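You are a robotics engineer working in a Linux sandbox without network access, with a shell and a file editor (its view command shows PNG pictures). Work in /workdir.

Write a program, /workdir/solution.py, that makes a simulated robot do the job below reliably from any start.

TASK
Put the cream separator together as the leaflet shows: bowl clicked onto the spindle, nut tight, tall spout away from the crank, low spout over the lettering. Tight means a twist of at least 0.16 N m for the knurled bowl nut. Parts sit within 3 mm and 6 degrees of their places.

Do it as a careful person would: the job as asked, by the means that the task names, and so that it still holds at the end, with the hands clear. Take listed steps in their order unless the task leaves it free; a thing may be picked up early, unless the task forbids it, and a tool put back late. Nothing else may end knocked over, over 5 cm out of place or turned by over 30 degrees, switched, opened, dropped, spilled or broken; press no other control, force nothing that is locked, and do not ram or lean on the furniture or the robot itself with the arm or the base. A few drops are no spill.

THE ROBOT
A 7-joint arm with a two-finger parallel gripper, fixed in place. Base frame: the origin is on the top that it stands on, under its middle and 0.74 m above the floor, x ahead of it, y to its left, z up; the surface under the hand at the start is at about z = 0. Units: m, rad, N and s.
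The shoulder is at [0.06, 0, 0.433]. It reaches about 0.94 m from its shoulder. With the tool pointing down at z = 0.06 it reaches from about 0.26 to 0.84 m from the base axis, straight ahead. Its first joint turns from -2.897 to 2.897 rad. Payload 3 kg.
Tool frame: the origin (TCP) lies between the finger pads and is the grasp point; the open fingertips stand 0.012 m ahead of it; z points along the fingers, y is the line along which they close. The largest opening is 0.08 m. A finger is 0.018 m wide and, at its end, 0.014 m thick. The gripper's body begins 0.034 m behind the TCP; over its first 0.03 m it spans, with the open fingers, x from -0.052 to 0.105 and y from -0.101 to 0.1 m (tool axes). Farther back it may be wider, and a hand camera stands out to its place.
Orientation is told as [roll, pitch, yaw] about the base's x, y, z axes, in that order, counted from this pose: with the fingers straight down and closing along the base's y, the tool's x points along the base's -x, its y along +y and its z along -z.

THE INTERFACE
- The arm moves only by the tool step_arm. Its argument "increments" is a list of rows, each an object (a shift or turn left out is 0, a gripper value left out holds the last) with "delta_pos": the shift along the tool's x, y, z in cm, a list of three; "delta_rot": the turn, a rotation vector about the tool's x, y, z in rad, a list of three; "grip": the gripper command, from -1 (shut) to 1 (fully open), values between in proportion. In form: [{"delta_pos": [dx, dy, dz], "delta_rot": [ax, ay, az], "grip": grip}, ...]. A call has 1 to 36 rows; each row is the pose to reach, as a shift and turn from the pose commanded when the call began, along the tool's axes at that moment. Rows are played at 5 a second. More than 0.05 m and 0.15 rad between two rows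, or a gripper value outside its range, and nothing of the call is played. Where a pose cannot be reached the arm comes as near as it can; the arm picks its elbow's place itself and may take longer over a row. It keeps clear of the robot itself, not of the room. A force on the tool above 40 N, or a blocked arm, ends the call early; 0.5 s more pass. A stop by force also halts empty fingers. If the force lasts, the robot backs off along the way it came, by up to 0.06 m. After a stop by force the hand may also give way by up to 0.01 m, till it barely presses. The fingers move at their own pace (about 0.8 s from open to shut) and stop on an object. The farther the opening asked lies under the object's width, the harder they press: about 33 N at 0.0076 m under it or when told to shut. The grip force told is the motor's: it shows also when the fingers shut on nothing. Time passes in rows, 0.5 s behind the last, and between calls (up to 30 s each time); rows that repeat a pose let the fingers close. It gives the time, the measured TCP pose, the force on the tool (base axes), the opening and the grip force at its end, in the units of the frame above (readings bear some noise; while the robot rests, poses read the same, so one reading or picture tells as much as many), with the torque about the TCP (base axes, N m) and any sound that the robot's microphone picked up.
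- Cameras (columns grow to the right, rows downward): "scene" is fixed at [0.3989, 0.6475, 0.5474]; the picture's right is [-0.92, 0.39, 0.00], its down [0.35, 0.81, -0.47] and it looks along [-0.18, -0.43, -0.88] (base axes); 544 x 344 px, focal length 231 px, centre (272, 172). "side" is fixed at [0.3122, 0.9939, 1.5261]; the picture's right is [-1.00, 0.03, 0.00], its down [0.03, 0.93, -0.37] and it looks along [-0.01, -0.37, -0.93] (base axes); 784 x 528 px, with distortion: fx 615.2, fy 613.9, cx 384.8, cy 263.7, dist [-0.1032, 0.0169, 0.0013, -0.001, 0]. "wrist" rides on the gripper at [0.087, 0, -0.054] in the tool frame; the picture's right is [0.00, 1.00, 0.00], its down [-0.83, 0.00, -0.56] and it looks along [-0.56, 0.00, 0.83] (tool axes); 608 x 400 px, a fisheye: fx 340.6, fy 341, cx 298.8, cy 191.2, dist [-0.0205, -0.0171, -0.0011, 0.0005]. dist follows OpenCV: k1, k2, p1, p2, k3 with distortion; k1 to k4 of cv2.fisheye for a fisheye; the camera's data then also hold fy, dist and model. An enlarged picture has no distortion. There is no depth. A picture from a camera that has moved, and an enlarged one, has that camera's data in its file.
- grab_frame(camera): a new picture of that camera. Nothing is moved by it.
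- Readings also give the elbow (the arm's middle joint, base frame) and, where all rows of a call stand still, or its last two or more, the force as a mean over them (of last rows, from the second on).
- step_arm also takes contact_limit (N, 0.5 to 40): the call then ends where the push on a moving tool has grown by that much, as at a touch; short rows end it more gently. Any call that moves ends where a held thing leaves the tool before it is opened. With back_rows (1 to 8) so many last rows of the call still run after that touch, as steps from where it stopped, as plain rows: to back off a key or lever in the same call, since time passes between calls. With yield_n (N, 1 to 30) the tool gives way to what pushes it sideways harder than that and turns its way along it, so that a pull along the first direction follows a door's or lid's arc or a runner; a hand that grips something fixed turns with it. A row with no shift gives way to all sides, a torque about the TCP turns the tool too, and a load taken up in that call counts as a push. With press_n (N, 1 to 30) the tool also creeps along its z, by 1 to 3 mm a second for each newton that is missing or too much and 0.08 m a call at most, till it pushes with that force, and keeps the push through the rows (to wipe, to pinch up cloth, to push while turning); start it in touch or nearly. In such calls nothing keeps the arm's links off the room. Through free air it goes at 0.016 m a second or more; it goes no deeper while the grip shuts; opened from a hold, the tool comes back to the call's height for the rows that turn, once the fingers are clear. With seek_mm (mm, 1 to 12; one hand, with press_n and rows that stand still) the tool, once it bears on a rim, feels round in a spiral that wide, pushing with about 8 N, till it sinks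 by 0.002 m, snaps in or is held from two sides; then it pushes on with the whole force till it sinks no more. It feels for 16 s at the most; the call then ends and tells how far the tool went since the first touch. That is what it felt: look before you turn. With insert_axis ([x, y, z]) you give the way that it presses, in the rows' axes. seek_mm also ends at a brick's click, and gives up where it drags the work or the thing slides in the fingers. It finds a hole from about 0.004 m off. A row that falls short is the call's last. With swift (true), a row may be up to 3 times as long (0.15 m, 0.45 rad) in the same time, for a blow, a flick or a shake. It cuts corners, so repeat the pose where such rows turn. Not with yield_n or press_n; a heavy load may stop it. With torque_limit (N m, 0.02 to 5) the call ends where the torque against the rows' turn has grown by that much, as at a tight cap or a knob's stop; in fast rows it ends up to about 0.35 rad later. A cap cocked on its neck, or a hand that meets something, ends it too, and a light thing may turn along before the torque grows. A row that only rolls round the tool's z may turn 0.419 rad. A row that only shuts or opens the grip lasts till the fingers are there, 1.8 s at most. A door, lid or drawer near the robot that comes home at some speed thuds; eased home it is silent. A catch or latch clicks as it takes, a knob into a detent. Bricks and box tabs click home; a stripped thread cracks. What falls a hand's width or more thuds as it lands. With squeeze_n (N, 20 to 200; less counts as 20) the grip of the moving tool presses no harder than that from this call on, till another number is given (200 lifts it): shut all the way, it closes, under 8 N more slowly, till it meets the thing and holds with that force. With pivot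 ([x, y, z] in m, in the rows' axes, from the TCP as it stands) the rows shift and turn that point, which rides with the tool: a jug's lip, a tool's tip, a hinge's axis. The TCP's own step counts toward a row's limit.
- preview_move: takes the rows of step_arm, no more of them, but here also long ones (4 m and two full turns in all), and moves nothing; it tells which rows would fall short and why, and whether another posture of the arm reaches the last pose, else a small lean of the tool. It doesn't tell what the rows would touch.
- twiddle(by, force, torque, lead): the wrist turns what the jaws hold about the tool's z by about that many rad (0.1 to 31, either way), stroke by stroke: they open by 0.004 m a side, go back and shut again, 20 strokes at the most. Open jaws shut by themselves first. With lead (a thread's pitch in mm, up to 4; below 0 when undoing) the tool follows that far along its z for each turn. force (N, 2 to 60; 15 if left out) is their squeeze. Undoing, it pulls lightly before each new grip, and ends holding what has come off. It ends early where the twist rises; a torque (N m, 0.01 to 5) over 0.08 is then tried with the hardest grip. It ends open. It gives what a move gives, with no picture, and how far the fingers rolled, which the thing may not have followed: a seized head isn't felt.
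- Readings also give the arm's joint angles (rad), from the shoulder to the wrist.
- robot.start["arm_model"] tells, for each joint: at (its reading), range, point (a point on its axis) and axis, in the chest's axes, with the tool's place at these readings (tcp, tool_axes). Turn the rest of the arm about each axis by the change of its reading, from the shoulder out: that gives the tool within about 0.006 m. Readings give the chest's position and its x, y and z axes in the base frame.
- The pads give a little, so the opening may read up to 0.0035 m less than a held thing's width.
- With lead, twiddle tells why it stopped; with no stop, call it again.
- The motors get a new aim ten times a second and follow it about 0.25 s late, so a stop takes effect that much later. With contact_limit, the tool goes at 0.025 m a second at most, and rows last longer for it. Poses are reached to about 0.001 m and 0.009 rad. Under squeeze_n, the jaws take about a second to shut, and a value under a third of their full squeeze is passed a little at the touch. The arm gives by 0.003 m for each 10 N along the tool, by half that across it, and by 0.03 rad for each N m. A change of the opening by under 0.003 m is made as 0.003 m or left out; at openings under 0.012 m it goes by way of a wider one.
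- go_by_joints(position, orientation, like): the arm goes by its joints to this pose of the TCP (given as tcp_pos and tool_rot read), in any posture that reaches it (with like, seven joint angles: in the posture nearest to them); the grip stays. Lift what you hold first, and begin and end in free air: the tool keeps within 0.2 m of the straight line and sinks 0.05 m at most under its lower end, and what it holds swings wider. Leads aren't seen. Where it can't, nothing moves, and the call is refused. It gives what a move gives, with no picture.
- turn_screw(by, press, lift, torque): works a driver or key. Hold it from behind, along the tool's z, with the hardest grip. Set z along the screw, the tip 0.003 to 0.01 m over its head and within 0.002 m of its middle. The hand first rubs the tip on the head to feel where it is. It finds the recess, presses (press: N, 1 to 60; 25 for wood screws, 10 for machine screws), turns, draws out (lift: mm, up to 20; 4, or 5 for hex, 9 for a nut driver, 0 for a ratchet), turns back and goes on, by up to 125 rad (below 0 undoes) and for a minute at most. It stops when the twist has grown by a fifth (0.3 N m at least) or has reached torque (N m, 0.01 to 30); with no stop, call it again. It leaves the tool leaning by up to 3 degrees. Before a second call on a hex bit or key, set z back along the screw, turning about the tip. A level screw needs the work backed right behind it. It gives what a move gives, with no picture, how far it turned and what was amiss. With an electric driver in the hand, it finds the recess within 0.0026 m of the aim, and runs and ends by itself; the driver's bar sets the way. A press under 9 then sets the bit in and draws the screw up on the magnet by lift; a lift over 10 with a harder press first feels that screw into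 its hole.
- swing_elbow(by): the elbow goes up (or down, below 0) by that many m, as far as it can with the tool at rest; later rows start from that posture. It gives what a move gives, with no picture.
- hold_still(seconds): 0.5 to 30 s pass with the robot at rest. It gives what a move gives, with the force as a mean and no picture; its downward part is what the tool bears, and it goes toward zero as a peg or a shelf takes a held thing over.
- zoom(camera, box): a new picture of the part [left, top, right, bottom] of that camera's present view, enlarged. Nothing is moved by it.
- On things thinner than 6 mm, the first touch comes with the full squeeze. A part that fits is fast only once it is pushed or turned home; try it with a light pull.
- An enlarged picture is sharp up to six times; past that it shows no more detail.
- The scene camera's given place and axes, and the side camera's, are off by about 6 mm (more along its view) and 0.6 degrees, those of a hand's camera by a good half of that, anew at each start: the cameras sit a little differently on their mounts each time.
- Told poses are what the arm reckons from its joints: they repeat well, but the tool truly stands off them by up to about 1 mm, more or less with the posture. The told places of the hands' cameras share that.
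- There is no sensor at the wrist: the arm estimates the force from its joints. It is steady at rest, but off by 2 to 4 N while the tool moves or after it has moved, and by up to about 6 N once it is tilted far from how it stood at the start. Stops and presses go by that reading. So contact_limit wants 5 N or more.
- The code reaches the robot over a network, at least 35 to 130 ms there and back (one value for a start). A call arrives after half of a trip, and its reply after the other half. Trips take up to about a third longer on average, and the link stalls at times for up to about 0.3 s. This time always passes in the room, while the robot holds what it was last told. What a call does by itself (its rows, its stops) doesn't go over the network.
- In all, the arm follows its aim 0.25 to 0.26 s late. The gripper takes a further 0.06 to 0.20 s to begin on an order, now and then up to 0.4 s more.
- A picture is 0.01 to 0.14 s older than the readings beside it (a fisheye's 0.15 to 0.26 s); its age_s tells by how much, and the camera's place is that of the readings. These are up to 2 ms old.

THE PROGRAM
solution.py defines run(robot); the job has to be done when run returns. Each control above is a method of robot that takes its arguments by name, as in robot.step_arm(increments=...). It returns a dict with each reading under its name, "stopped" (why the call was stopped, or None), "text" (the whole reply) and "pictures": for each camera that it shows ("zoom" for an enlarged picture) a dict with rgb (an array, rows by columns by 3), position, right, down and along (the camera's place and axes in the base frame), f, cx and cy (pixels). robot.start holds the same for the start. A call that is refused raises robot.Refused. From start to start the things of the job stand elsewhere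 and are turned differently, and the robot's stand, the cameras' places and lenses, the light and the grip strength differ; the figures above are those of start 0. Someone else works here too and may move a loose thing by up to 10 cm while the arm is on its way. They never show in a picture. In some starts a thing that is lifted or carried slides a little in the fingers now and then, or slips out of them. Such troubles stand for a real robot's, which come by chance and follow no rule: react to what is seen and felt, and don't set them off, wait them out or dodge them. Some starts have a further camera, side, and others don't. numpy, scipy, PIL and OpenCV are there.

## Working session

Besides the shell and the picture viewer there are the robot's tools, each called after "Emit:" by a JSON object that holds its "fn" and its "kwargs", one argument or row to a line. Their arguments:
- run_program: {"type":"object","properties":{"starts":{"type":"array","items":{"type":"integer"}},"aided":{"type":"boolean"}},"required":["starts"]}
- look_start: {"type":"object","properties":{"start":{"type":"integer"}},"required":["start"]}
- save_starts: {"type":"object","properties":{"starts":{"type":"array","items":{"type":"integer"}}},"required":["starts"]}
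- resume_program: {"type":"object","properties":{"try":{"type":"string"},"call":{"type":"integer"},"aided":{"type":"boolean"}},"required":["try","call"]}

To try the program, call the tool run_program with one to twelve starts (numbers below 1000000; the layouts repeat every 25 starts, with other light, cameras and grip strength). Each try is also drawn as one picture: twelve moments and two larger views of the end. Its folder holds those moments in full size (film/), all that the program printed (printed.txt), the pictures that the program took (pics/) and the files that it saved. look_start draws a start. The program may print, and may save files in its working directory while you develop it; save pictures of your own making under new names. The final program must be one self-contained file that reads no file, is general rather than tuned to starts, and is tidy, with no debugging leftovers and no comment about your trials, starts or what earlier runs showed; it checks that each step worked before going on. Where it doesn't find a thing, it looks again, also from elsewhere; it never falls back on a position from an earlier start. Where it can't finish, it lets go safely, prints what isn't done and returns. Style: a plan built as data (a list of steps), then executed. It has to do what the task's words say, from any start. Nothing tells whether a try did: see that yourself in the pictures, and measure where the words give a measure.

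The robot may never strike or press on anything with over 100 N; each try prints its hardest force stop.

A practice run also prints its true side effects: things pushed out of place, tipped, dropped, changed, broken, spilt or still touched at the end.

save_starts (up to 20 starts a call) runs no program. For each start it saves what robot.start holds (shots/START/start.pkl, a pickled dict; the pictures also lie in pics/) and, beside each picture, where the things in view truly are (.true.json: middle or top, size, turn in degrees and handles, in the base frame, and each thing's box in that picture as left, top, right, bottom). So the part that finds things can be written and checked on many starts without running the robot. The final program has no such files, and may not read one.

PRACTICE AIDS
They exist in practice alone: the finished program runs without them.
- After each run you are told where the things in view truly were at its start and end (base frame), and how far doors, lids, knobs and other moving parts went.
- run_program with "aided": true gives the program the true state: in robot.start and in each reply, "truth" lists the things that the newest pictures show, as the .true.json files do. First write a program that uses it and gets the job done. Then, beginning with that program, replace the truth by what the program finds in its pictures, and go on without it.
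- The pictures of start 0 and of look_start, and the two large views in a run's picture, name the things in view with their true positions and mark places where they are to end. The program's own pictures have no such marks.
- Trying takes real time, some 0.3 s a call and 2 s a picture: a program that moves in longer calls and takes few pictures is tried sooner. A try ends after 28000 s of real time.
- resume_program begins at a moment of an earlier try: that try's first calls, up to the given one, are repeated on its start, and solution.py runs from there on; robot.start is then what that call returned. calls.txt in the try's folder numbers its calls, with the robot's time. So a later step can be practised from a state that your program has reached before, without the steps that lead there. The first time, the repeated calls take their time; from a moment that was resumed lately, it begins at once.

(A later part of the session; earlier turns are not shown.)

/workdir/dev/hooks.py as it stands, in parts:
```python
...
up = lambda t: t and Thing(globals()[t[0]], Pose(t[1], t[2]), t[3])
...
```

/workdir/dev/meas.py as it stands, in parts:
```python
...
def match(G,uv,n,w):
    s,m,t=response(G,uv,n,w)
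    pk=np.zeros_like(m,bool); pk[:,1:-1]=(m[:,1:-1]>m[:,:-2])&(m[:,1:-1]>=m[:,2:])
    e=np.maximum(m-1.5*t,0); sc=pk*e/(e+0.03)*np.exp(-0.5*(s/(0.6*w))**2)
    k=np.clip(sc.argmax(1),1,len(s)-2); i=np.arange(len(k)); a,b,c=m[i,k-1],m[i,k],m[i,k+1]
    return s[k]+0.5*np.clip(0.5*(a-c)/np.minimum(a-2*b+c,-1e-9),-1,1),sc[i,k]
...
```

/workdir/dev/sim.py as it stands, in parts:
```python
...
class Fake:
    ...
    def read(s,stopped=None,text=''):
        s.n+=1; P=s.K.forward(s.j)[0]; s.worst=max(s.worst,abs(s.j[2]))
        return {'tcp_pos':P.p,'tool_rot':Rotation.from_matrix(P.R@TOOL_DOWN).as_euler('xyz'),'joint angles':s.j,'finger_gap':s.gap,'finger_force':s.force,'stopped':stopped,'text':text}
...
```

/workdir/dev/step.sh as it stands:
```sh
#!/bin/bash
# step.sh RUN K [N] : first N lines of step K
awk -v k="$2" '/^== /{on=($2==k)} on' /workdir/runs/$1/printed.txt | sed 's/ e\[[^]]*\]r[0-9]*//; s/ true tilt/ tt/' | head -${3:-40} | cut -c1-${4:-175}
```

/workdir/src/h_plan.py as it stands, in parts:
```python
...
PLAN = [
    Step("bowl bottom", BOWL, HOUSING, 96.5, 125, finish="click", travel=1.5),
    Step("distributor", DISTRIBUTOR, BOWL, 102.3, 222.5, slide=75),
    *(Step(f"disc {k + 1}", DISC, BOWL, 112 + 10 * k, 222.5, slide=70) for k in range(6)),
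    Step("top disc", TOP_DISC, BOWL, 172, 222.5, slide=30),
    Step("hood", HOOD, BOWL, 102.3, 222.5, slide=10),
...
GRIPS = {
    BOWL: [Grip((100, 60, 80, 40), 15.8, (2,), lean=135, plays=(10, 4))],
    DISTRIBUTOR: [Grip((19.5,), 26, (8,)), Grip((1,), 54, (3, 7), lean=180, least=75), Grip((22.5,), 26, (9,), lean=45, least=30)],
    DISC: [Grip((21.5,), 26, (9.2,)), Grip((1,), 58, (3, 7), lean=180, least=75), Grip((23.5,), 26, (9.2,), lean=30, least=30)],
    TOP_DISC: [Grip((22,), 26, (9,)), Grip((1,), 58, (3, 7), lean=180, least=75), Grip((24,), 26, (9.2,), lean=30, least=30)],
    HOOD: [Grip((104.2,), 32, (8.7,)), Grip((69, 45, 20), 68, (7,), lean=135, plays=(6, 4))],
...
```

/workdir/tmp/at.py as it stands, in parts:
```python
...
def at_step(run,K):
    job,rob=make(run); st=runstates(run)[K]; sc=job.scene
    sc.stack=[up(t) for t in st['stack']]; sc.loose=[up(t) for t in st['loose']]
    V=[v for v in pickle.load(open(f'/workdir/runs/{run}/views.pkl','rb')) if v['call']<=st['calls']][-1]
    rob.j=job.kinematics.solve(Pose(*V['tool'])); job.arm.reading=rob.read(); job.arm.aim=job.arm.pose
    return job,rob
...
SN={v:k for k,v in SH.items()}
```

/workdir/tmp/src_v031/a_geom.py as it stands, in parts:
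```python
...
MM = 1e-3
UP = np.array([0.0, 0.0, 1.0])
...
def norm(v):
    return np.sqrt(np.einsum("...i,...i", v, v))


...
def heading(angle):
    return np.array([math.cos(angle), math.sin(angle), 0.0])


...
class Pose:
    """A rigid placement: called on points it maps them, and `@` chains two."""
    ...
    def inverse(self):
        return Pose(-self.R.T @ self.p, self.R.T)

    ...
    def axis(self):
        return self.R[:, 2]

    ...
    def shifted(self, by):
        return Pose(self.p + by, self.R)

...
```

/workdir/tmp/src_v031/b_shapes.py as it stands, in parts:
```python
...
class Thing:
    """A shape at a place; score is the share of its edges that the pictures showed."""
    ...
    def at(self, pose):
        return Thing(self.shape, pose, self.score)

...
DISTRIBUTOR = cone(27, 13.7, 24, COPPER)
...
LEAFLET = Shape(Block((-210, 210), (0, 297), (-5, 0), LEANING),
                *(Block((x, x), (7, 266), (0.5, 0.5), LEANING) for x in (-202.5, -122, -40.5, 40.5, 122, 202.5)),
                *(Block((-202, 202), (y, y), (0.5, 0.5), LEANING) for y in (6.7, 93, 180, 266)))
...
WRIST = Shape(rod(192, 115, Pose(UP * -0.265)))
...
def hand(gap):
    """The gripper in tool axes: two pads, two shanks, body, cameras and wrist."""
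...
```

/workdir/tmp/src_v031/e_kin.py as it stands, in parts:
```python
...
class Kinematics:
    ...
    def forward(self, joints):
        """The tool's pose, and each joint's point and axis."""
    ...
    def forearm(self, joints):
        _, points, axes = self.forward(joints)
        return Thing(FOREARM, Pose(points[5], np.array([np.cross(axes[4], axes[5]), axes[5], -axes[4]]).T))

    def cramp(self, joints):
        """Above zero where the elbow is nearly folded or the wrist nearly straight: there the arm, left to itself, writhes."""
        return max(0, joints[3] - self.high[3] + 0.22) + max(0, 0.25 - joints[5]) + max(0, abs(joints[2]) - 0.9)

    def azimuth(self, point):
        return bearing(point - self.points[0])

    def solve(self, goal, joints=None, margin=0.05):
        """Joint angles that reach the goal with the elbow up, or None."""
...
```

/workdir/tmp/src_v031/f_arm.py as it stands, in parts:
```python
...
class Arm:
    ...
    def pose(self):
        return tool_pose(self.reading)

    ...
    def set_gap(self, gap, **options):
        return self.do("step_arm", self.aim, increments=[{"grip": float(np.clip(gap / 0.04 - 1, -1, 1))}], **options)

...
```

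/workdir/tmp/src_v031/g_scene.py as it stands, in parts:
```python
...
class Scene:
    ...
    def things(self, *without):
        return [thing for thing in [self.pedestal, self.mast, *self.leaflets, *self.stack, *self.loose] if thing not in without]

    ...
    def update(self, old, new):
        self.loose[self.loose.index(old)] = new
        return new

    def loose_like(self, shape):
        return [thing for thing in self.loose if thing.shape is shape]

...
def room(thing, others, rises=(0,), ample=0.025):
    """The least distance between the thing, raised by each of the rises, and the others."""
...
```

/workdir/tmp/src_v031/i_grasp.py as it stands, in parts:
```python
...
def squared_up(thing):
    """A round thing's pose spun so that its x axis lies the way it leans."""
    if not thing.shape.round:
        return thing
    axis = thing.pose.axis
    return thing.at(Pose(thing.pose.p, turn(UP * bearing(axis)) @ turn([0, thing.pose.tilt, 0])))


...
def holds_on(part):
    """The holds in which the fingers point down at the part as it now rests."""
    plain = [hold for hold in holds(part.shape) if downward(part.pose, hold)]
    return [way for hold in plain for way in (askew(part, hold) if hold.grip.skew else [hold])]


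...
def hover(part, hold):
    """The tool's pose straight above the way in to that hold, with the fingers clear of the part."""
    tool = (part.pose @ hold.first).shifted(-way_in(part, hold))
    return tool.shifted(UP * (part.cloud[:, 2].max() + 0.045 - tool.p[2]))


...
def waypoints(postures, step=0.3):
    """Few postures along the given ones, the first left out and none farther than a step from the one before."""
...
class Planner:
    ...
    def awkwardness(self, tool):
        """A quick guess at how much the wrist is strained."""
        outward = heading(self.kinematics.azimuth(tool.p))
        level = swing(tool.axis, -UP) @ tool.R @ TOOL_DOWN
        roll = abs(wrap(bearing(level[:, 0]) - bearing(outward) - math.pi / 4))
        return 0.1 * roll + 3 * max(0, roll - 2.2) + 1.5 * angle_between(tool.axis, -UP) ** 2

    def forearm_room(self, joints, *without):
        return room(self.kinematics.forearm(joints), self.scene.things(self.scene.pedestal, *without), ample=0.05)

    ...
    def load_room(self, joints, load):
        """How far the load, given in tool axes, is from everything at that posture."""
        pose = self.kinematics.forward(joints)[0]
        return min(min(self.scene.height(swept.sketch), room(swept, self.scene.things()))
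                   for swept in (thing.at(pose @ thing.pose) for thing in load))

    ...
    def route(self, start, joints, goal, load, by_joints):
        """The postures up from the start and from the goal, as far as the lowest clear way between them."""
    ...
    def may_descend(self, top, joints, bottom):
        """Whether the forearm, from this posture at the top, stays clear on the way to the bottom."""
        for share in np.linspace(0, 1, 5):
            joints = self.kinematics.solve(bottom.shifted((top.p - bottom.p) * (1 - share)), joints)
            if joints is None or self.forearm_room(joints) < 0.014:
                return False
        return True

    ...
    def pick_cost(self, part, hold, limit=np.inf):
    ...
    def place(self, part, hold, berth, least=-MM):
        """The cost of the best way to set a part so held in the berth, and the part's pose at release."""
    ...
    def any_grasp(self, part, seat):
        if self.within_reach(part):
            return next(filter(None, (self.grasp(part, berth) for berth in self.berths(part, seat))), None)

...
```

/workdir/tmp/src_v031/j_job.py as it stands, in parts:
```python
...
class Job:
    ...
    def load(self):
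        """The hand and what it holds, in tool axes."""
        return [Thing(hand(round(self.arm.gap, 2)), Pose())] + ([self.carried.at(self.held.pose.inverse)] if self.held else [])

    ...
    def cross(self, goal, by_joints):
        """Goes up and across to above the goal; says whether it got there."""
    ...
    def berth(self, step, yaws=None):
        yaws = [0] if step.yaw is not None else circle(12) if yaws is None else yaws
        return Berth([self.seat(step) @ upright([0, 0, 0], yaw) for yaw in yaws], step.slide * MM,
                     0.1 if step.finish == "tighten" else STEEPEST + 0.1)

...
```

```bash
cd /workdir; dev/step.sh 031_start69 1 130 200; cat src/e_kin.py
```

```text
== 1 distributor after call 69 real 886s
  any_grasp (11.2s): DISTRIBUTOR grip 0 z27 open 42 lean 15 tool tilt 15
    #70 step1  t169.2 p[1.0 -0.3 253.4] j0.10,-0.16 F[-0.4 1.8 -0.1] g42.1/0 
    #71 go_b0  t170.9 p[-193.8 -136.7 248.3] j0.10,-0.20 F[-0.6 1.0 0.5] g42.1/0 
    #72 go_b0  t173.3 p[-488.7 -103.7 209.3] j0.04,-0.24 F[-0.9 1.1 -1.3] g42.1/0 
    #73 go_b0  t175.3 p[-489.7 -102.7 84.5] j0.01,-0.30 F[0.2 0.8 -1.8] g42.1/0 
    #74 step3  t176.5 p[-489.2 -103.4 58.9] j0.00,-0.30 F[0.2 1.2 0.2] g42.1/0 
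  inspect@75: DISTRIBUTOR [-489.3 -101.5 -10.1] tilt 0.1 yaw 71 s0.90 moved [0.5 0.4 -0.1]
    #76 step3  t178.4 p[-488.9 -103.2 38.6] j-0.00,-0.31 F[-1.1 1.9 -0.3] g42.1/0 
    #77 step1 {'contact_limit': 6} t179.8 p[-489.2 -103.6 17.3] j-0.01,-0.32 F[-0.4 0.9 -0.9] g42.1/0 
    #78 step1 {'squeeze_n': 200.0} t181.0 p[-489.0 -103.6 17.3] j-0.01,-0.32 F[-0.5 0.9 -0.8] g23.5/42 
    #79 step4  t182.3 p[-489.1 -103.4 57.2] j0.00,-0.31 F[-0.1 1.4 -1.7] g23.5/42 
  in_hand@80: DISTRIBUTOR [-489.2 -100.9 30.0] tilt 0.1 yaw 77 s0.87 moved [-0.3 -0.4 0.1]
    #81 step18  t184.5 p[-450.7 -121.8 126.5] j0.05,-0.29 F[0.2 1.2 -0.3] g0.0/32 stopped in row 4: the held thing left the tool
distributor: it slipped out of the fingers
    #82 step1  t185.2 p[-450.0 -121.3 156.3] j0.06,-0.27 F[-0.2 1.1 -0.6] g0.0/32 
    #83 step1  t186.6 p[-450.7 -121.5 156.3] j0.06,-0.27 F[0.0 1.4 -0.3] g79.8/0 
    #84 step8  t188.8 p[-449.4 -117.0 372.3] j0.02,-0.00 F[0.0 0.2 -0.7] g79.8/0 
  look_round (22.0s): TOP_DISC [-315.4 -148.9 0.0] tilt 0.0 yaw -140 s0.82 | DISTRIBUTOR [-463.8 -46.4 14.1] tilt 179.7 yaw 45 s0.67
  any_grasp (43.4s): DISTRIBUTOR grip 1 z-2 open 70 lean 165 tool tilt 15
    #86 step1  t220.2 p[-449.7 -117.3 371.8] j0.02,-0.00 F[0.2 0.4 -0.5] g69.8/0 
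    #87 step18  t224.4 p[-466.8 -103.3 156.4] j0.20,0.19 F[0.2 0.4 0.4] g69.8/0 
    #88 step9  t226.8 p[-464.4 -45.8 58.8] j0.31,0.07 F[0.1 1.9 -0.1] g69.8/0 
  inspect@89: DISTRIBUTOR [-464.3 -47.0 13.7] tilt 179.8 yaw -18 s0.77 moved [0.8 0.1 -0.3]
    #90 step3  t228.7 p[-465.6 -46.6 37.5] j0.29,0.06 F[-1.7 1.3 -0.3] g69.8/0 
    #91 step1 {'contact_limit': 6} t230.1 p[-464.9 -46.8 15.9] j0.28,0.05 F[-0.7 0.6 -0.4] g69.8/0 
    #92 step1 {'squeeze_n': 200.0} t231.7 p[-464.9 -46.8 15.9] j0.28,0.05 F[-0.6 0.5 -0.4] g52.9/42 
    #93 step4  t233.1 p[-465.3 -47.1 56.2] j0.30,0.09 F[-0.7 -0.1 -1.3] g52.9/42 
  in_hand@94: DISTRIBUTOR [-464.5 -47.6 53.7] tilt 179.8 yaw -16 s0.81 moved [0.2 0.2 -0.6]
    #95 go_b0  t249.0 p[-464.6 -46.9 131.4] j0.32,0.18 F[-0.5 1.9 0.2] g52.9/42 
    #96 go_b0  t250.8 p[-246.0 -180.7 122.9] j0.27,0.11 F[-0.9 0.6 -0.7] g52.9/42 
    #97 go_b0  t252.5 p[4.1 -180.9 120.4] j0.22,0.06 F[0.5 0.8 -1.1] g52.9/42 
    #98 go_b0  t254.5 p[217.2 -59.3 123.8] j0.11,0.04 F[-0.2 0.8 -0.7] g52.9/42 
    #100 step7  t256.4 p[342.1 145.2 134.9] j0.20,-0.10 F[0.0 0.8 -0.3] g52.9/42 
    #102 step3  t257.6 p[359.4 224.0 141.7] j0.38,-0.24 F[-1.2 1.2 1.0] g52.9/42 
    #104 step2  t258.7 p[342.8 227.2 103.6] j0.38,-0.27 F[-1.5 1.6 1.5] g52.9/42 
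    #106 step2  t259.7 p[331.1 239.2 66.3] j0.38,-0.30 F[-0.6 1.4 0.4] g52.9/42 
    #107 step3  t260.8 p[331.6 239.2 41.1] j0.37,-0.33 F[-0.7 1.6 1.0] g52.9/42 
  in_hand@108: DISTRIBUTOR [329.7 238.7 39.5] tilt 125.2 yaw -3 s0.78 moved [0.5 0.1 0.6]
    #109 step1  t262.3 p[331.5 239.0 41.2] j0.37,-0.33 F[-0.7 1.7 0.8] g52.9/42 
    #110 step14 {'contact_limit': 6} t265.7 p[332.3 238.3 15.8] j0.35,-0.34 F[-1.0 0.7 5.5] g52.9/42 
    #111 step1  t267.4 p[332.5 238.4 15.8] j0.35,-0.34 F[-1.5 0.9 0.9] g60.0/0 
    #112 step4  t268.8 p[332.6 238.8 70.4] j0.39,-0.31 F[-1.5 0.7 0.9] g60.0/0 
    #113 step1  t269.8 p[332.6 238.8 70.3] j0.39,-0.31 F[-1.6 0.6 0.8] g69.8/0 
  park (181.9s): DISTRIBUTOR [330.6 237.9 14.2] tilt 125.2 yaw -7 s0.00
  any_grasp (1.6s): DISTRIBUTOR grip 1 z1 open 70 lean 90 tool tilt 38
    #114 step1  t278.4 p[332.6 238.8 70.3] j0.39,-0.31 F[-1.7 0.6 0.9] g69.8/0 
    #115 step8  t280.6 p[343.7 170.7 215.4] j0.57,-0.02 F[0.2 0.5 -0.1] g69.8/0 
  inspect@116: DISTRIBUTOR [332.4 245.5 12.5] tilt 120.6 yaw -7 s0.81 moved [-4.8 -3.2 -0.9]
distributor: there is no clear way for the arm
  any_grasp (1.7s): DISTRIBUTOR grip 1 z1 open 70 lean 90 tool tilt 34
    #117 step1  t288.5 p[343.8 170.8 215.2] j0.57,-0.02 F[0.3 0.5 0.0] g69.8/0 
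distributor: there is no clear way for the arm
  any_grasp (1.8s): DISTRIBUTOR grip 1 z1 open 70 lean 90 tool tilt 34
    #118 step1  t294.8 p[343.8 170.8 215.2] j0.57,-0.02 F[0.3 0.6 -0.1] g69.8/0 
distributor: there is no clear way for the arm
  any_grasp (2.4s): DISTRIBUTOR grip 1 z1 open 70 lean 90 tool tilt 34
    #119 step1  t301.6 p[343.8 170.8 215.2] j0.57,-0.02 F[0.3 0.5 0.0] g69.8/0 
distributor: there is no clear way for the arm
  any_grasp (33.1s): None
    #120 step1  t332.5 p[343.8 170.8 215.1] j0.57,-0.02 F[0.2 0.5 0.0] g79.9/0 
    #121 step7  t334.5 p[345.1 176.8 216.6] j0.58,-0.02 F[-0.3 1.2 -0.3] g79.9/0 
  inspect@122: DISTRIBUTOR [332.6 245.7 11.5] tilt 120.6 yaw 4 s0.82 moved [-0.8 -0.2 -2.6]
  any_grasp (23.5s): None
  any_grasp (34.1s): DISTRIBUTOR grip 1 z-2 open 70 lean 120 tool tilt 13
  any_grasp (0.2s): TANK grip 0 z64 open 20 lean 7 tool tilt 7
    #123 step1  t366.3 p[345.1 176.7 216.4] j0.58,-0.02 F[-0.2 1.4 -0.3] g20.4/0 
    #124 step8  t368.6 p[368.6 -12.2 113.0] j0.38,-0.29 F[0.1 0.4 1.2] g20.4/0 
  inspect@125: TANK [354.6 49.8 -0.3] tilt 0.1 yaw 43 s0.87 moved [-0.4 -0.1 -0.3]
    #126 step4  t370.8 p[369.5 -11.5 86.4] j0.36,-0.32 F[-0.9 -0.1 0.4] g20.4/0 
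    #127 step1 {'contact_limit': 6} t372.2 p[369.5 -11.6 63.9] j0.34,-0.34 F[-1.3 0.8 0.0] g20.4/0 
    #128 step1 {'squeeze_n': 200.0} t373.4 p[369.7 -11.1 64.3] j0.34,-0.33 F[-2.8 0.5 1.3] g2.5/42 
    #129 step4  t374.7 p[369.2 -10.9 104.1] j0.38,-0.31 F[-0.1 0.0 -2.0] g2.5/42 
  in_hand@130: TANK [353.3 47.8 38.9] tilt 0.5 yaw 40 s0.82 moved [3.0 0.3 -1.1]
    #131 step6  t377.3 p[357.7 -101.2 89.1] j0.30,-0.20 F[-1.3 0.7 -2.5] g2.5/42 
  in_hand@132: TANK [360.4 -39.9 24.8] tilt 0.3 yaw 25 s0.82 moved [-0.1 0.1 0.5]
    #133 step1  t378.9 p[357.7 -102.1 89.0] j0.30,-0.20 F[-0.7 0.9 -1.8] g2.5/42 
    #134 step14 {'contact_limit': 6} t382.3 p[357.5 -102.1 64.0] j0.29,-0.21 F[0.8 0.2 2.4] g2.5/42 
    #135 step1  t383.6 p[357.2 -101.6 64.2] j0.29,-0.21 F[-0.4 0.8 0.0] g9.0/0 
    #136 step4  t385.0 p[356.5 -101.2 118.2] j0.33,-0.19 F[-1.4 1.4 -0.4] g9.0/0 
    #137 step1  t386.4 p[357.6 -100.9 118.1] j0.33,-0.19 F[-1.1 1.3 -0.1] g70.3/0 
  park (52.8s): TANK [359.7 -40.2 0.1] tilt 0.1 yaw 25 s0.00
  any_grasp (17.3s): DISTRIBUTOR grip 1 z-2 open 70 lean 120 tool tilt 13
    #138 step1  t408.0 p[357.5 -100.9 118.1] j0.33,-0.19 F[-0.9 1.4 0.0] g70.3/0 
distributor: there is no clear way for the arm
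  any_grasp (18.4s): DISTRIBUTOR grip 1 z-2 open 70 lean 165 tool tilt 44
    #139 step1  t430.8 p[357.5 -100.9 118.1] j0.33,-0.19 F[-1.0 1.2 0.0] g70.3/0 
distributor: there is no clear way for the arm
  any_grasp (20.1s): DISTRIBUTOR grip 1 z-2 open 70 lean 120 tool tilt 13
    #140 step1  t454.8 p[357.5 -100.9 118.1] j0.33,-0.19 F[-0.9 1.3 0.0] g70.3/0 
distributor: there is no clear way for the arm
  any_grasp (17.9s): DISTRIBUTOR grip 1 z-4 open 70 lean 135 tool tilt 19
    #141 step1  t476.4 p[357.5 -100.9 118.1] j0.33,-0.19 F[-1.0 1.4 0.0] g70.3/0 
    #142 step18  t480.6 p[377.3 103.8 109.3] j0.72,-0.59 F[0.2 1.4 -0.8] g70.3/0 
    #143 step14  t484.0 p[333.2 244.1 106.9] j0.97,-0.86 F[0.3 1.6 -0.2] g70.3/0 
    #144 step3  t485.2 p[332.9 243.2 81.9] j0.92,-0.91 F[0.5 1.4 0.0] g70.3/0 
  inspect@145: DISTRIBUTOR [333.1 245.8 11.7] tilt 120.6 yaw 9 s0.80 moved [-1.3 0.0 -2.3]
    #146 step5  t487.4 p[337.6 245.0 42.4] j0.84,-0.96 F[-0.3 0.9 1.0] g70.3/0 
    #147 step1 {'contact_limit': 6} t488.9 p[337.1 245.3 20.0] j0.80,-1.00 F[-0.5 0.2 0.7] g70.3/0 
    #148 step1 {'squeeze_n': 200.0} t490.6 p[337.2 244.8 21.2] j0.80,-1.00 F[0.3 -0.5 4.3] g48.6/42 
    #149 step1  t491.5 p[337.3 244.7 20.3] j0.80,-0.99 F[-0.1 0.5 0.7] g69.6/0 
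    #150 step2  t492.5 p[337.0 245.0 42.9] j0.84,-0.96 F[-1.0 1.5 1.1] g69.6/0 
    #151 step1  t493.4 p[336.9 244.8 72.8] j0.90,-0.92 F[-0.4 2.4 0.4] g69.6/0 
    #152 step1  t494.4 p[336.9 244.8 73.0] j0.90,-0.92 F[-0.6 2.5 0.5] g79.6/0 
    #153 go_b0  t496.0 p[308.6 182.1 82.0] j0.72,-0.69 F[-1.0 1.7 -0.3] g79.6/0 
    #154 go_b0  t497.6 p[303.0 135.5 133.3] j0.54,-0.45 F[-0.5 0.6 0.1] g79.6/0 
    #155 go_b0  t499.1 p[315.5 115.7 214.1] j0.36,-0.20 F[-1.0 1.7 1.5] g79.6/0 
    #156 go_b0  t500.6 p[335.2 123.6 313.3] j0.20,0.04 F[-1.0 1.0 -0.1] g79.6/0 
    #157 go_b0  t501.7 p[340.8 131.5 350.0] j0.11,0.13 F[-1.1 1.4 0.3] g79.6/0 
  look_round (26.2s): DISTRIBUTOR [335.6 246.1 14.1] tilt 120.6 yaw 4 s0.80
distributor: the fingers did not close on it as they should
  any_grasp (14.9s): DISTRIBUTOR grip 1 z-2 open 70 lean 120 tool tilt 13
    #159 step1  t521.1 p[340.8 131.3 349.8] j0.11,0.13 F[-0.9 1.4 0.3] g69.6/0 
distributor: there is no clear way for the arm
  any_grasp (33.4s): DISTRIBUTOR grip 1 z-6 open 70 lean 165 tool tilt 45
    #160 step1  t543.2 p[340.8 131.3 349.8] j0.11,0.13 F[-1.0 1.2 0.3] g69.6/0 
distributor: there is no clear way for the arm
  any_grasp (21.8s): DISTRIBUTOR grip 1 z-4 open 70 lean 135 tool tilt 19
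    #161 step1  t566.0 p[340.8 131.3 349.8] j0.11,0.13 F[-1.0 1.2 0.1] g69.6/0 
    #162 step18  t570.2 p[360.2 182.4 201.5] j0.34,0.01 F[0.4 1.0 -1.0] g69.6/0 
    #163 step16  t574.0 p[336.4 245.2 82.8] j0.53,-0.37 F[0.0 1.0 0.4] g69.6/0 
    #165 step1  t574.8 p[336.5 244.7 82.6] j0.53,-0.37 F[-0.2 1.0 0.4] g69.6/0 
distributor: there is no clear way for the arm
Stopped: the distributor would not go on. Not done: distributor, disc 1, disc 2, disc 3, disc 4, disc 5, disc 6, top disc, hood, nut, tall spout, low spout, float chamber, float, tank, stopper.
    #166 step11  t578.5 p[335.9 245.7 490.0] j1.89,-0.45 F[-1.2 1.1 -0.7] g69.6/0 
-                                                                                                                                                                                                       


# ---------------------------------------------------------------- the arm

class Kinematics:
    """The arm's joints as told at the start, for judging reach and posture."""

    def __init__(self, start):
        model = start["arm_model"]
        chest = Pose(start["chest position"], np.array(start["chest axes"]).T)
        self.zero = np.array(model["at"])
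        self.low, self.high = np.array(model["range"]).T
        self.points = chest(model["point"])
        self.axes = unit(model["axis"]) @ chest.R.T
        self.tool = tool_pose(start)

    def forward(self, joints):
        """The tool's pose, and each joint's point and axis."""
        link, points, axes = Pose(), [], []
        for point, axis, angle in zip(self.points, self.axes, joints - self.zero):
            points.append(link(point))
            axes.append(link.R @ axis)
            link = link @ Pose().turned(axis * angle, point)
        return link @ self.tool, np.array(points), np.array(axes)

    def forearm(self, joints):
        _, points, axes = self.forward(joints)
        return Thing(FOREARM, Pose(points[5], np.array([np.cross(axes[4], axes[5]), axes[5], -axes[4]]).T))

    def cramp(self, joints):
        """Above zero where the elbow is nearly folded or the wrist nearly straight: there the arm, left to itself, writhes."""
        return max(0, joints[3] - self.high[3] + 0.22) + max(0, 0.25 - joints[5]) + max(0, abs(joints[2]) - 0.9)

    def azimuth(self, point):
        return bearing(point - self.points[0])

    def solve(self, goal, joints=None, margin=0.05):
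        """Joint angles that reach the goal with the elbow up, or None."""
        if joints is None:
            azimuth = self.azimuth(goal.p - 0.15 * goal.axis)
            level = swing(goal.axis, -UP) @ goal.R @ TOOL_DOWN
            middle = (self.low[6] + self.high[6]) / 2
            roll = middle + wrap(azimuth - bearing(level[:, 0]) - middle)
            joints = np.array([azimuth - 0.05, 0.3, 0.05, 2.0, 0.0, 0.9, roll])
        low, high = self.low + margin, self.high - margin
        low[3], high[3] = 0.65, self.high[3] - 0.008
        for _ in range(40):
            tool, points, axes = self.forward(joints)
            error = np.r_[goal.p - tool.p, 0.3 * turn_of(goal.R @ tool.R.T)]
            if norm(error) < 4e-4:
                return joints
            freedom = np.array([1, 1, 0.25, 1, 1, 1, 1.0])
            for _ in range(2):
                J = np.c_[np.cross(axes, tool.p - points), 0.3 * axes].T * freedom
                step = freedom * (J.T @ np.linalg.solve(J @ J.T + 2e-5 * np.eye(6), error))
                freedom[(joints >= high) & (step > 0) | (joints <= low) & (step < 0)] = 0
            joints = np.clip(joints + step / max(1, abs(step).max() / 0.4), low, high)
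        return None


def tool_pose(reading):
    return Pose(reading["tcp_pos"], Rotation.from_euler("xyz", reading["tool_rot"]).as_matrix() @ TOOL_DOWN)
```

```bash
cd /workdir; export OMP_NUM_THREADS=1; cat > tmp/t01.py <<'E'
exec(open('/workdir/tmp/at.py').read())
run='031_start69'
job,rob=at_step(run,1); sc=job.scene; P=job.planner; K=job.kinematics
V=pickle.load(open(f'/workdir/runs/{run}/views.pkl','rb'))
v=[v for v in V if v['call']==116][0]
d=up(v['fits'][-1]['result'])
sc.update(sc.loose_like(DISTRIBUTOR)[0],d)
rob.j=K.solve(Pose(*v['tool'])); job.arm.reading=rob.read(); job.arm.aim=job.arm.pose
print('mat',sc.mat.pose.p,sc.mat.pose.yaw,'leaflet',sc.mat.pose.inverse(sc.leaflets[0].pose.p), LEAFLET.bounds)
print('d',d.pose.p, norm(d.pose.p[:2]))
part=sc.update(d,squared_up(d))
seat=job.berth(PLAN[1])
hold=P.any_grasp(part,seat)
tool=part.pose@hold.first; above=hover(part,hold)
print('tool',sc.mat.pose.inverse(tool.p),tool.axis@sc.mat.pose.R, 'above',sc.mat.pose.inverse(above.p))
job.arm.set_gap(hold.opening)
j=K.solve(above); print(j,'forearm',P.forearm_room(j),'load',P.load_room(j,job.load), 'wrist',room(Thing(WRIST,above),sc.things(sc.pedestal)))
for o in sc.things(): 
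    r=room(Thing(hand(hold.opening),above),[o]); r2=room(K.forearm(j),[o],ample=0.05)
    if r<0.025 or r2<0.05: print(SN[o.shape],r,r2)
for bj in (False,True):
    r=P.route(job.arm.aim,job.arm.joints,above,job.load,bj)
    print(bj, r and [len(c) for c in r], r and [[round(K.cramp(j),2) for j in c] for c in r])
print(P.may_descend(above,j,tool))
E
python3 tmp/t01.py; sed -n 1,400p src/b_shapes.py | grep -n -A22 "^PEDESTAL\|^def hand" | head -90
```

```text
mat [0.181 0.294 0.01 ] 2.3559075472310833 leaflet [ 0.389  0.353 -0.009] (array([-0.21 ,  0.   ,  0.006]), array([0.21 , 0.155, 0.265]))
d [-0.228  0.355  0.023] 0.422100239770588
tool [0.328 0.243 0.018] [ 0.473  0.293 -0.831] above [0.328 0.243 0.081]
[ 2.044  0.543  0.176  2.363  2.18   0.357 -2.467] forearm 0.008899394005187702 load 0.015451678630341796 wrist -0.05672026177456024
MAST 0.0154939764604944 0.008899394005187702
False None None
True None None
False
266:PEDESTAL = Shape(Block((-200, 150), (-140, 220), (55, 105)), rod(100, 300, Pose([0.05, 0, 0.1])))
267-MAST = Shape(rod(32, 900, Pose([-0.16, 0.18, 0.1])))
268-FOREARM = Shape(rod(52, 194, Pose([0, -0.062, 0], turn([-math.pi / 2, 0, 0]))), Block((-52, 52), (55, 132), (0, 190)),
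269-                rod(62, 280, Pose(UP * 0.12)))
270-WRIST = Shape(rod(192, 115, Pose(UP * -0.265)))
271-PADS = Shape(*(Block((8.75, 8.75), (s * 40, s * 49.7), (-5.4, 9.8)) for s in (-1, 1)),
272-             *(Block((-8.75, 8.75), (s * 40, s * 48.5), (-5.4, -5.4)) for s in (-1, 1)))
273-EYE = np.array([0.087, 0, -0.054])       # the hand's camera in tool axes
274-
275-
276-@lru_cache(maxsize=64)
277:def hand(gap):
278-    """The gripper in tool axes: two pads, two shanks, body, cameras and wrist."""
279-    g = gap / MM / 2
280-    return Shape(*(Block((-9, 9), (s * g, s * (g + 14.5)), (-6, 12)) for s in (-1, 1)),
281-                 *(Block((-10.5, 10.5), (s * (g + 8), s * (g + 21)), (-15, -6)) for s in (-1, 1)),
282-                 *(Block((-10.5, 10.5), (s * (g + 11), s * (g + 26)), (-34, -15)) for s in (-1, 1)),
283-                 Block((-22, 22), (-101, 101), (-60, -34)), Block((-29, 29), (-101, 101), (-110, -60)),
284-                 Block((-52, -29), (-17, 17), (-82, -44)),
285-                 Block((-14, 14), (-14, 14), (-14, 14), Pose([0.094, 0, -0.065], turn([0, -0.6, 0]))),
286-                 Block((29, 85), (-6, 6), (-96, -68)), Block((-44, 44), (-88, 103), (-148, -110)),
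287-                 Block((-45, 45), (-45, 45), (-295, -148)))
```

View /workdir/runs/031_start69/film.png

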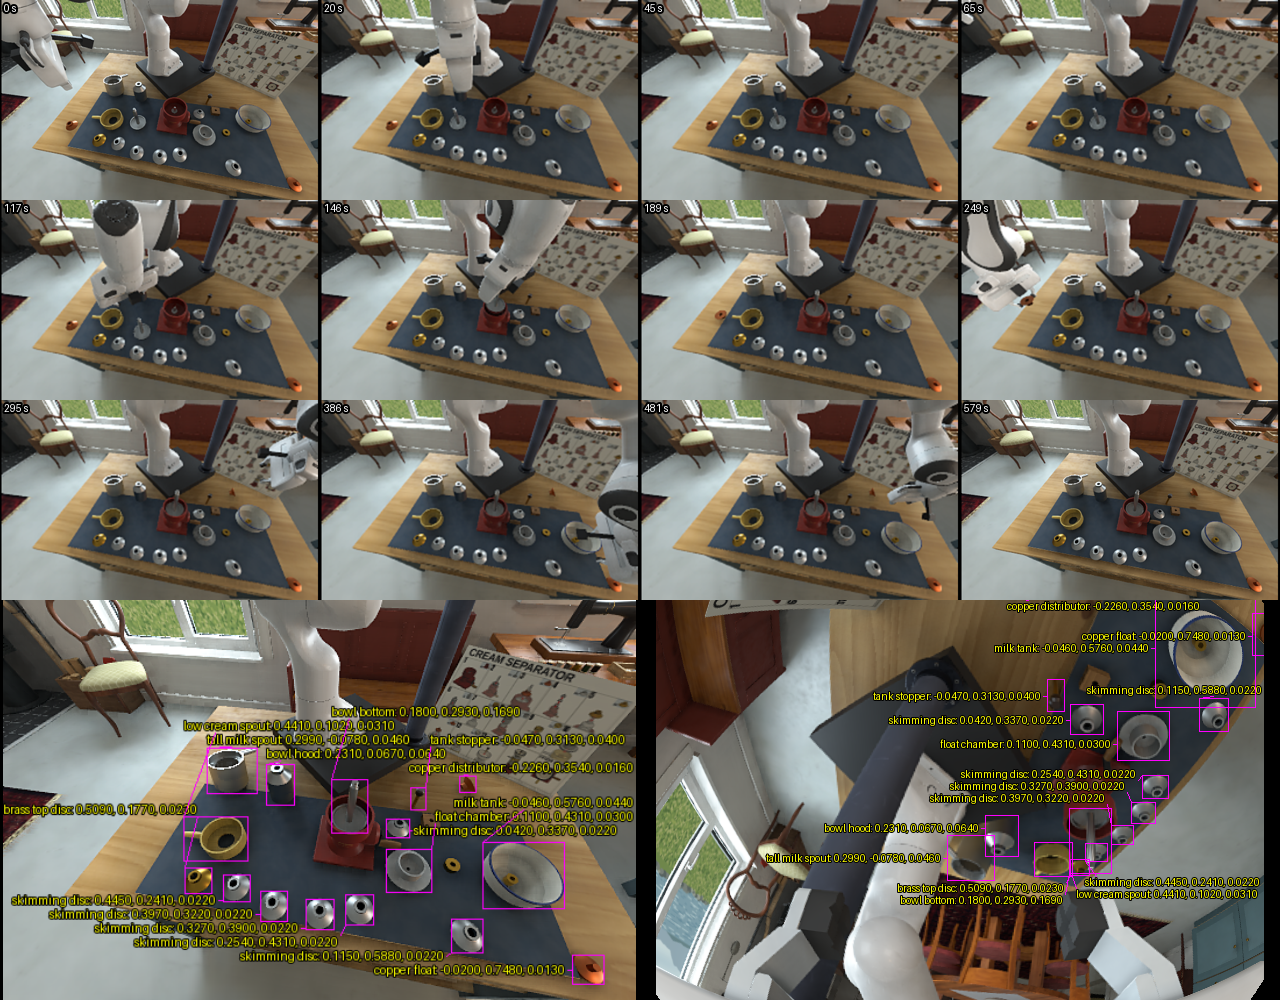

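```bash
cd /workdir; export OMP_NUM_THREADS=1; cat > tmp/t02.py <<'E'
exec(open('/workdir/tmp/at.py').read())
run=sys.argv[1]; KK=int(sys.argv[2])
job,rob=at_step(run,KK); sc=job.scene; P=job.planner; K=job.kinematics
print(K.low,K.high)
d=sc.loose_like(PLAN[KK].shape)[0]
print('d',d.pose.p, norm(d.pose.p[:2]), norm(d.pose.p[:2]-K.points[0][:2]))
part=sc.update(d,squared_up(d))
seat=job.berth(PLAN[KK])
hold=P.any_grasp(part,seat)
tool=part.pose@hold.first; above=hover(part,hold)
out=heading(K.azimuth(tool.p)); 
print('tool',tool.p,'axis out/side',tool.axis@out, tool.axis@np.cross(UP,out),'cost',hold.cost,P.pick_cost(part,hold),P.place(part,hold,seat,MM)[0])
job.arm.set_gap(hold.opening)
for h in (0,0.04,0.08,0.12): 
    j=K.solve(tool.shifted(UP*h)); print(h,j, j is not None and (K.cramp(j),P.forearm_room(j,part)))
for bj in (False,True):
    r=P.route(job.arm.aim,job.arm.joints,above,job.load,bj)
    print(bj, r and [len(c) for c in r], r and [[round(K.cramp(j),2) for j in c] for c in r])
    if r and bj:
        up_,down=r
        for j in waypoints(up_) + waypoints([up_[-1], down[-1]], 0.6) + waypoints(down[:0:-1] or down): print('  ',j,K.forward(j)[0].p)
rows=[]
for h in holds_on(part):
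    c=P.pick_cost(part,h)
    if c<np.inf:
        t=part.pose@h.first; j=K.solve(t)
        rows.append((c+h.cost+P.awkwardness(t),c,h,j,t))
rows.sort(key=lambda r:r[0])
seen=set()
for tot,c,h,j,t in rows:
    key=(GRIPS[part.shape].index(h.grip),round(math.degrees(t.tilt if hasattr(t,'tilt') else 0)))
    if key in seen: continue
    seen.add(key); print(key,'tot %.1f pick %.1f'%(tot,c),'z %.0f'%(h.pose.p[2]*1000),'out %.2f side %.2f'%(t.axis@out,t.axis@np.cross(UP,out)),j,'place %.1f'%P.place(part,h,seat,MM)[0])
E
python3 tmp/t02.py 031_start22 9; dev/step.sh 031_start56 9 32 170; dev/step.sh 031_start21 9 40 170
```

```text
[-2.862 -1.728 -2.862  0.105 -2.862 -0.576 -3.648] [2.862 1.728 2.862 3.037 2.862 3.124 2.077]
d [0.256 0.095 0.01 ] 0.27277094245009875 0.21753208540358732
tool [0.257 0.097 0.122] axis out/side -0.22410286172120963 -0.13281107231180925 cost 0.7853981634198421 7.721317856454691 0.4469991045313112
0 [ 0.293  0.161  0.042  3.017 -0.77   0.24   0.102] (np.float64(0.21051150238905195), np.float64(0.05))
0.04 [ 1.722 -0.35  -1.512  3.029 -1.037  0.623  0.241] (np.float64(0.8238426030471754), np.float64(0.05))
0.08 [ 1.53  -0.824 -1.379  3.029 -1.168  1.098  0.313] (np.float64(0.691147353908116), np.float64(0.05))
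0.12 [ 1.447 -1.019 -1.222  3.029 -1.071  1.311  0.286] (np.float64(0.5336058965568492), np.float64(0.05))
False [1, 1] [[0], [np.float64(0.85)]]
True [1, 1] [[0], [np.float64(0.85)]]
   [ 0.936 -0.285 -0.546  2.891 -0.392  0.589 -0.575] [0.358 0.141 0.248]
   [ 1.414 -0.353 -1.142  2.97  -0.808  0.634 -0.067] [0.307 0.114 0.201]
   [ 1.732 -0.398 -1.54   3.022 -1.085  0.665  0.271] [0.257 0.097 0.162]
(1, 120) tot 7.6 pick 0.7 z 72 out -0.02 side 0.87 [-0.181  0.578  0.074  2.7    1.029  0.942 -3.248] place 2.2
(0, 165) tot 8.6 pick 7.7 z 113 out -0.22 side -0.13 [ 0.293  0.161  0.042  3.017 -0.77   0.24   0.102] place 0.4
(1, 135) tot 9.2 pick 3.9 z 74 out -0.02 side 0.71 [-0.005  0.448  0.08   2.809  1.254  0.714 -3.275] place 1.4
(0, 180) tot 15.7 pick 15.7 z 113 out -0.00 side 0.00 [ 0.605  0.3    0.149  2.815  2.253 -0.052 -2.512] place 0.3
== 9 hood after call 237 real 2734s
  any_grasp (4.3s): HOOD grip 0 z113 open 48 lean 15 tool tilt 15
    #238 step1  t506.3 p[0.3 -0.5 258.1] j0.04,0.05 F[-0.3 0.4 -0.6] g47.9/0 
hood: there is no clear way for the arm
  any_grasp (4.6s): HOOD grip 1 z74 open 80 lean 45 tool tilt 45
    #239 step1  t517.3 p[0.3 -0.5 258.1] j0.04,0.05 F[-0.3 0.3 -0.6] g79.9/0 
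    #240 step18  t521.5 p[-87.0 32.8 195.0] j-0.05,0.29 F[2.9 1.2 -0.1] g79.9/0 
    #241 step18  t525.7 p[-131.7 87.6 156.6] j-0.18,0.59 F[1.4 -0.1 -0.6] g79.9/0 
    #242 step3  t526.9 p[-134.2 96.3 152.9] j-0.20,0.63 F[2.5 0.1 -0.8] g79.9/0 
  inspect@243: HOOD [-129.7 99.6 0.9] tilt 0.1 yaw -31 s0.86 moved [0.5 1.2 0.7]
    #244 step6  t529.6 p[-132.9 96.7 96.7] j-0.14,0.78 F[2.9 -1.0 0.6] g79.9/0 
    #245 step1 {'contact_limit': 6} t531.1 p[-132.8 96.8 75.3] j-0.12,0.82 F[1.7 -0.8 0.3] g79.9/0 
    #246 step1 {'squeeze_n': 200.0} t532.6 p[-133.0 96.9 75.0] j-0.12,0.82 F[1.4 -0.8 2.1] g67.3/37 
    #247 step4  t534.0 p[-133.1 97.4 115.2] j-0.16,0.73 F[1.0 0.0 -3.6] g67.3/37 
  in_hand@248: HOOD [-130.2 100.2 41.4] tilt 0.3 yaw -31 s0.80 moved [0.5 -0.5 0.2]
    #249 go_b0  t536.5 p[-132.5 96.6 178.3] j-0.21,0.58 F[1.8 -1.1 -3.0] g67.3/37 
    #250 go_b0  t537.8 p[-132.8 97.6 240.4] j-0.22,0.45 F[2.9 -0.2 -3.0] g67.3/37 
    #251 go_b0  t538.9 p[-132.8 97.3 315.3] j-0.16,0.39 F[2.1 -0.5 -1.7] g67.3/37 
    #252 go_b0  t540.5 p[-109.0 55.3 301.8] j-0.06,-0.19 F[-1.6 -2.0 -2.3] g67.3/37 
    #253 go_b0  t542.0 p[6.2 1.1 318.4] j0.04,-0.67 F[0.0 0.0 -0.3] g67.3/37 
  in_hand@254: HOOD [1.2 0.5 244.1] tilt 0.3 yaw 119 s0.77 moved [-0.4 -0.5 -0.6]
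    #255 step2  t543.8 p[5.4 0.8 303.6] j0.04,-0.69 F[-0.4 0.4 1.2] g67.3/37 
    #256 step18 {'yield_n': 3, 'contact_limit': 10} t548.0 p[5.7 1.3 250.7] j0.04,-0.74 F[-1.4 -0.4 -0.2] g67.3/37 
    #257 step18 {'yield_n': 3, 'contact_limit': 10} t552.2 p[5.7 0.5 197.2] j0.03,-0.80 F[-2.2 0.8 0.8] g67.3/37 
    #258 step8 {'yield_n': 3, 'contact_limit': 10} t554.1 p[5.7 -0.2 184.8] j0.02,-0.82 F[-1.9 -1.4 1.6] g67.3/37 stopped in row 7: touch
    #259 step4 {'yield_n': 3, 'contact_limit': 10} t555.1 p[5.5 -0.1 184.7] j0.03,-0.82 F[-2.0 -1.0 2.7] g67.3/37 stopped in row 3: touch
  in_hand@260: HOOD [2.1 -1.9 110.4] tilt 1.0 yaw 119 s0.86 moved [0.2 0.4 0.1]
    #261 step4 {'press_n': 8, 'seek_mm': 3, 'insert_axis': [-0.706825181105366, 0.01697568868437893, 0.7071845511244272]} t565.4 p[5.1 0.9 177.0] j0.03,-0.83 F[-0.4 0.5 3
    #262 step2 {'yield_n': 3, 'contact_limit': 10} t566.6 p[5.1 0.9 177.0] j0.03,-0.83 F[-0.1 0.2 3.1] g67.3/38 stopped in row 2: touch
    #263 step1  t567.7 p[5.1 0.9 176.9] j0.03,-0.83 F[0.3 0.3 2.3] g74.2/0 
    #264 step4  t569.1 p[4.9 1.1 231.9] j0.05,-0.76 F[-1.2 -1.3 0.1] g74.2/0 
    #265 step1  t570.1 p[4.9 1.0 231.8] j0.05,-0.76 F[-1.2 -1.2 0.1] g70.3/0 
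== 9 hood after call 418 real 4208s
  any_grasp (4.9s): HOOD grip 0 z113 open 48 lean 15 tool tilt 15
    #419 step1  t815.3 p[2.3 -1.2 258.2] j0.23,0.03 F[-0.7 -0.4 -1.1] g48.4/0 
hood: there is no clear way for the arm
  any_grasp (7.7s): HOOD grip 1 z74 open 80 lean 45 tool tilt 45
    #420 step1  t825.1 p[2.3 -1.2 258.1] j0.23,0.03 F[-0.8 -0.3 -1.1] g80.1/0 
    #421 step15  t828.8 p[-199.2 235.8 196.9] j-0.02,-0.41 F[-0.5 -1.4 0.3] g80.1/0 
    #422 step1  t829.6 p[-201.1 233.5 193.8] j-0.02,-0.41 F[-0.7 -1.1 -0.1] g80.1/0 
    #423 step5  t831.2 p[-200.8 234.6 143.9] j-0.03,-0.46 F[0.1 0.3 -0.6] g80.1/0 
  inspect@424: HOOD [-199.7 238.9 -9.1] tilt 0.0 yaw -127 s0.86 moved [0.1 0.7 -0.3]
    #425 step6  t833.9 p[-200.0 234.0 86.7] j-0.04,-0.52 F[-1.4 -0.8 0.6] g80.1/0 
    #426 step1 {'contact_limit': 6} t835.4 p[-199.7 233.9 65.3] j-0.05,-0.54 F[0.6 0.3 0.8] g80.1/0 
    #427 step1 {'squeeze_n': 200.0} t836.9 p[-199.7 234.0 65.3] j-0.05,-0.54 F[0.4 1.1 1.1] g66.4/42 
    #428 step4  t838.3 p[-199.5 233.7 105.2] j-0.04,-0.50 F[0.8 -0.4 -1.3] g66.4/41 
  in_hand@429: HOOD [-198.9 238.6 30.6] tilt 0.2 yaw -125 s0.77 moved [-0.4 0.1 -0.6]
    #430 step18  t843.3 p[-106.9 59.6 313.7] j0.31,-0.59 F[0.2 0.7 -1.1] g66.4/42 
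    #431 step6  t845.1 p[6.6 -1.1 318.2] j0.47,-0.74 F[1.2 -0.5 -2.9] g66.4/42 
  in_hand@432: HOOD [1.7 -1.0 244.6] tilt 0.2 yaw -30 s0.78 moved [0.2 0.3 1.0]
    #433 step2  t847.1 p[7.1 -0.0 302.5] j0.48,-0.76 F[1.6 -1.1 -1.4] g66.4/42 
    #434 step18 {'yield_n': 3, 'contact_limit': 10} t851.3 p[6.9 0.3 249.3] j0.48,-0.89 F[0.4 0.2 -2.0] g66.4/42 
    #435 step18 {'yield_n': 3, 'contact_limit': 10} t855.5 p[6.1 0.6 196.1] j0.45,-1.02 F[1.5 -0.8 -1.7] g66.4/41 
    #436 step8 {'yield_n': 3, 'contact_limit': 10} t857.4 p[5.7 0.3 183.8] j0.44,-1.05 F[2.2 -0.9 0.2] g66.4/42 stopped in row 7: touch
    #437 step4 {'yield_n': 3, 'contact_limit': 10} t858.4 p[5.7 0.3 183.7] j0.44,-1.05 F[2.6 -0.7 0.7] g66.4/42 stopped in row 3: touch
  in_hand@438: HOOD [-0.4 -0.2 109.6] tilt 0.8 yaw -30 s0.85 moved [0.2 0.2 -0.7]
    #439 step4 {'press_n': 8, 'seek_mm': 3, 'insert_axis': [-0.7180524388147367, -0.0013919770820598476, 0.6959876130449535]} t864.0 p[4.9 0.1 177.2] j0.43,-1.06 F[0.6 -1
    #440 step2 {'yield_n': 3, 'contact_limit': 10} t865.2 p[5.0 0.2 177.2] j0.43,-1.06 F[-0.2 -1.9 -0.1] g66.4/42 stopped in row 2: touch
    #441 step1  t866.2 p[5.0 0.2 177.1] j0.43,-1.06 F[0.6 -1.6 -1.3] g74.5/0 
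    #442 step4  t867.7 p[5.0 0.3 231.7] j0.47,-0.93 F[1.7 -0.8 -1.8] g74.5/0 
    #443 step1  t868.7 p[5.0 0.3 232.2] j0.47,-0.93 F[1.7 -1.0 -1.6] g70.6/0 
  seat HOOD [0.1 -0.2 103.2] tilt 0.2 yaw -29 s0.85 off [-2.2 -0.2 0.9]
```

```bash
cd /workdir; cat > tmp/t03.py <<'E'
import re,glob
for f in sorted(glob.glob('/workdir/runs/03[01]_*/printed.txt')+glob.glob('/workdir/runs/02[78]_*/printed.txt')):
    step='pre'; worst={}; last=0; ref={}
    for l in open(f):
        if l.startswith('== '): step=' '.join(l.split()[1:3])
        m=re.match(r'\s+#(\d+) (\w+) .* j(-?[\d.]+),(-?[\d.]+) F',l)
        if m:
            j=float(m[3])
            if abs(j)>1.0: worst[step]=max(worst.get(step,0),j,key=abs)
        if 'out of reach' in l: ref[step]=ref.get(step,0)+1
    print(f.split('/')[3],worst,'| oor',ref)
E
python3 tmp/t03.py | cut -c1-230; sed -n 280,292p runs/031_start22/calls.txt | cut -c1-330
```

```text
027_start10 {'16 stopper': 1.03} | oor {}
027_start11 {} | oor {}
027_start12 {} | oor {}
027_start2 {} | oor {}
027_start4 {} | oor {}
027_start5 {} | oor {}
028_start31 {'9 hood': -1.41, '16 stopper': -1.03} | oor {'9 hood': 4}
028_start32 {} | oor {}
028_start33 {} | oor {}
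028_start34 {'0 bowl': 1.02, '10 nut': 1.23} | oor {}
028_start37 {'16 stopper': -1.04} | oor {}
028_start38 {} | oor {}
030_start25 {} | oor {}
030_start26 {} | oor {}
030_start28 {} | oor {}
030_start35 {'7 disc': 1.02} | oor {}
030_start36 {} | oor {}
030_start39 {} | oor {}
030_start40 {} | oor {}
030_start41 {} | oor {}
030_start42 {} | oor {}
030_start43 {} | oor {}
030_start44 {} | oor {}
030_start62 {} | oor {}
031_start20 {} | oor {}
031_start21 {'10 nut': 1.34, '12 low': 1.02, '13 float': 1.02} | oor {}
031_start22 {'9 hood': 2.15} | oor {'9 hood': 4}
031_start23 {} | oor {}
031_start24 {} | oor {}
031_start51 {} | oor {}
031_start56 {} | oor {}
031_start58 {} | oor {}
031_start64 {} | oor {}
031_start65 {'14 float': 1.05, '15 tank': 1.04} | oor {}
031_start68 {} | oor {}
031_start69 {'1 distributor': 1.89} | oor {}
280 550.7 s step_arm
281 552.1 s step_arm
282 553.2 s step_arm
283 553.7 s zoom
284 564.0 s step_arm
285 565.9 s go_by_joints
286 567.4 s go_by_joints
287 571.5 s step_arm
288 571.9 s zoom
289 573.3 s step_arm
290 574.7 s step_arm
291 575.9 s step_arm
292 577.2 s step_arm
```

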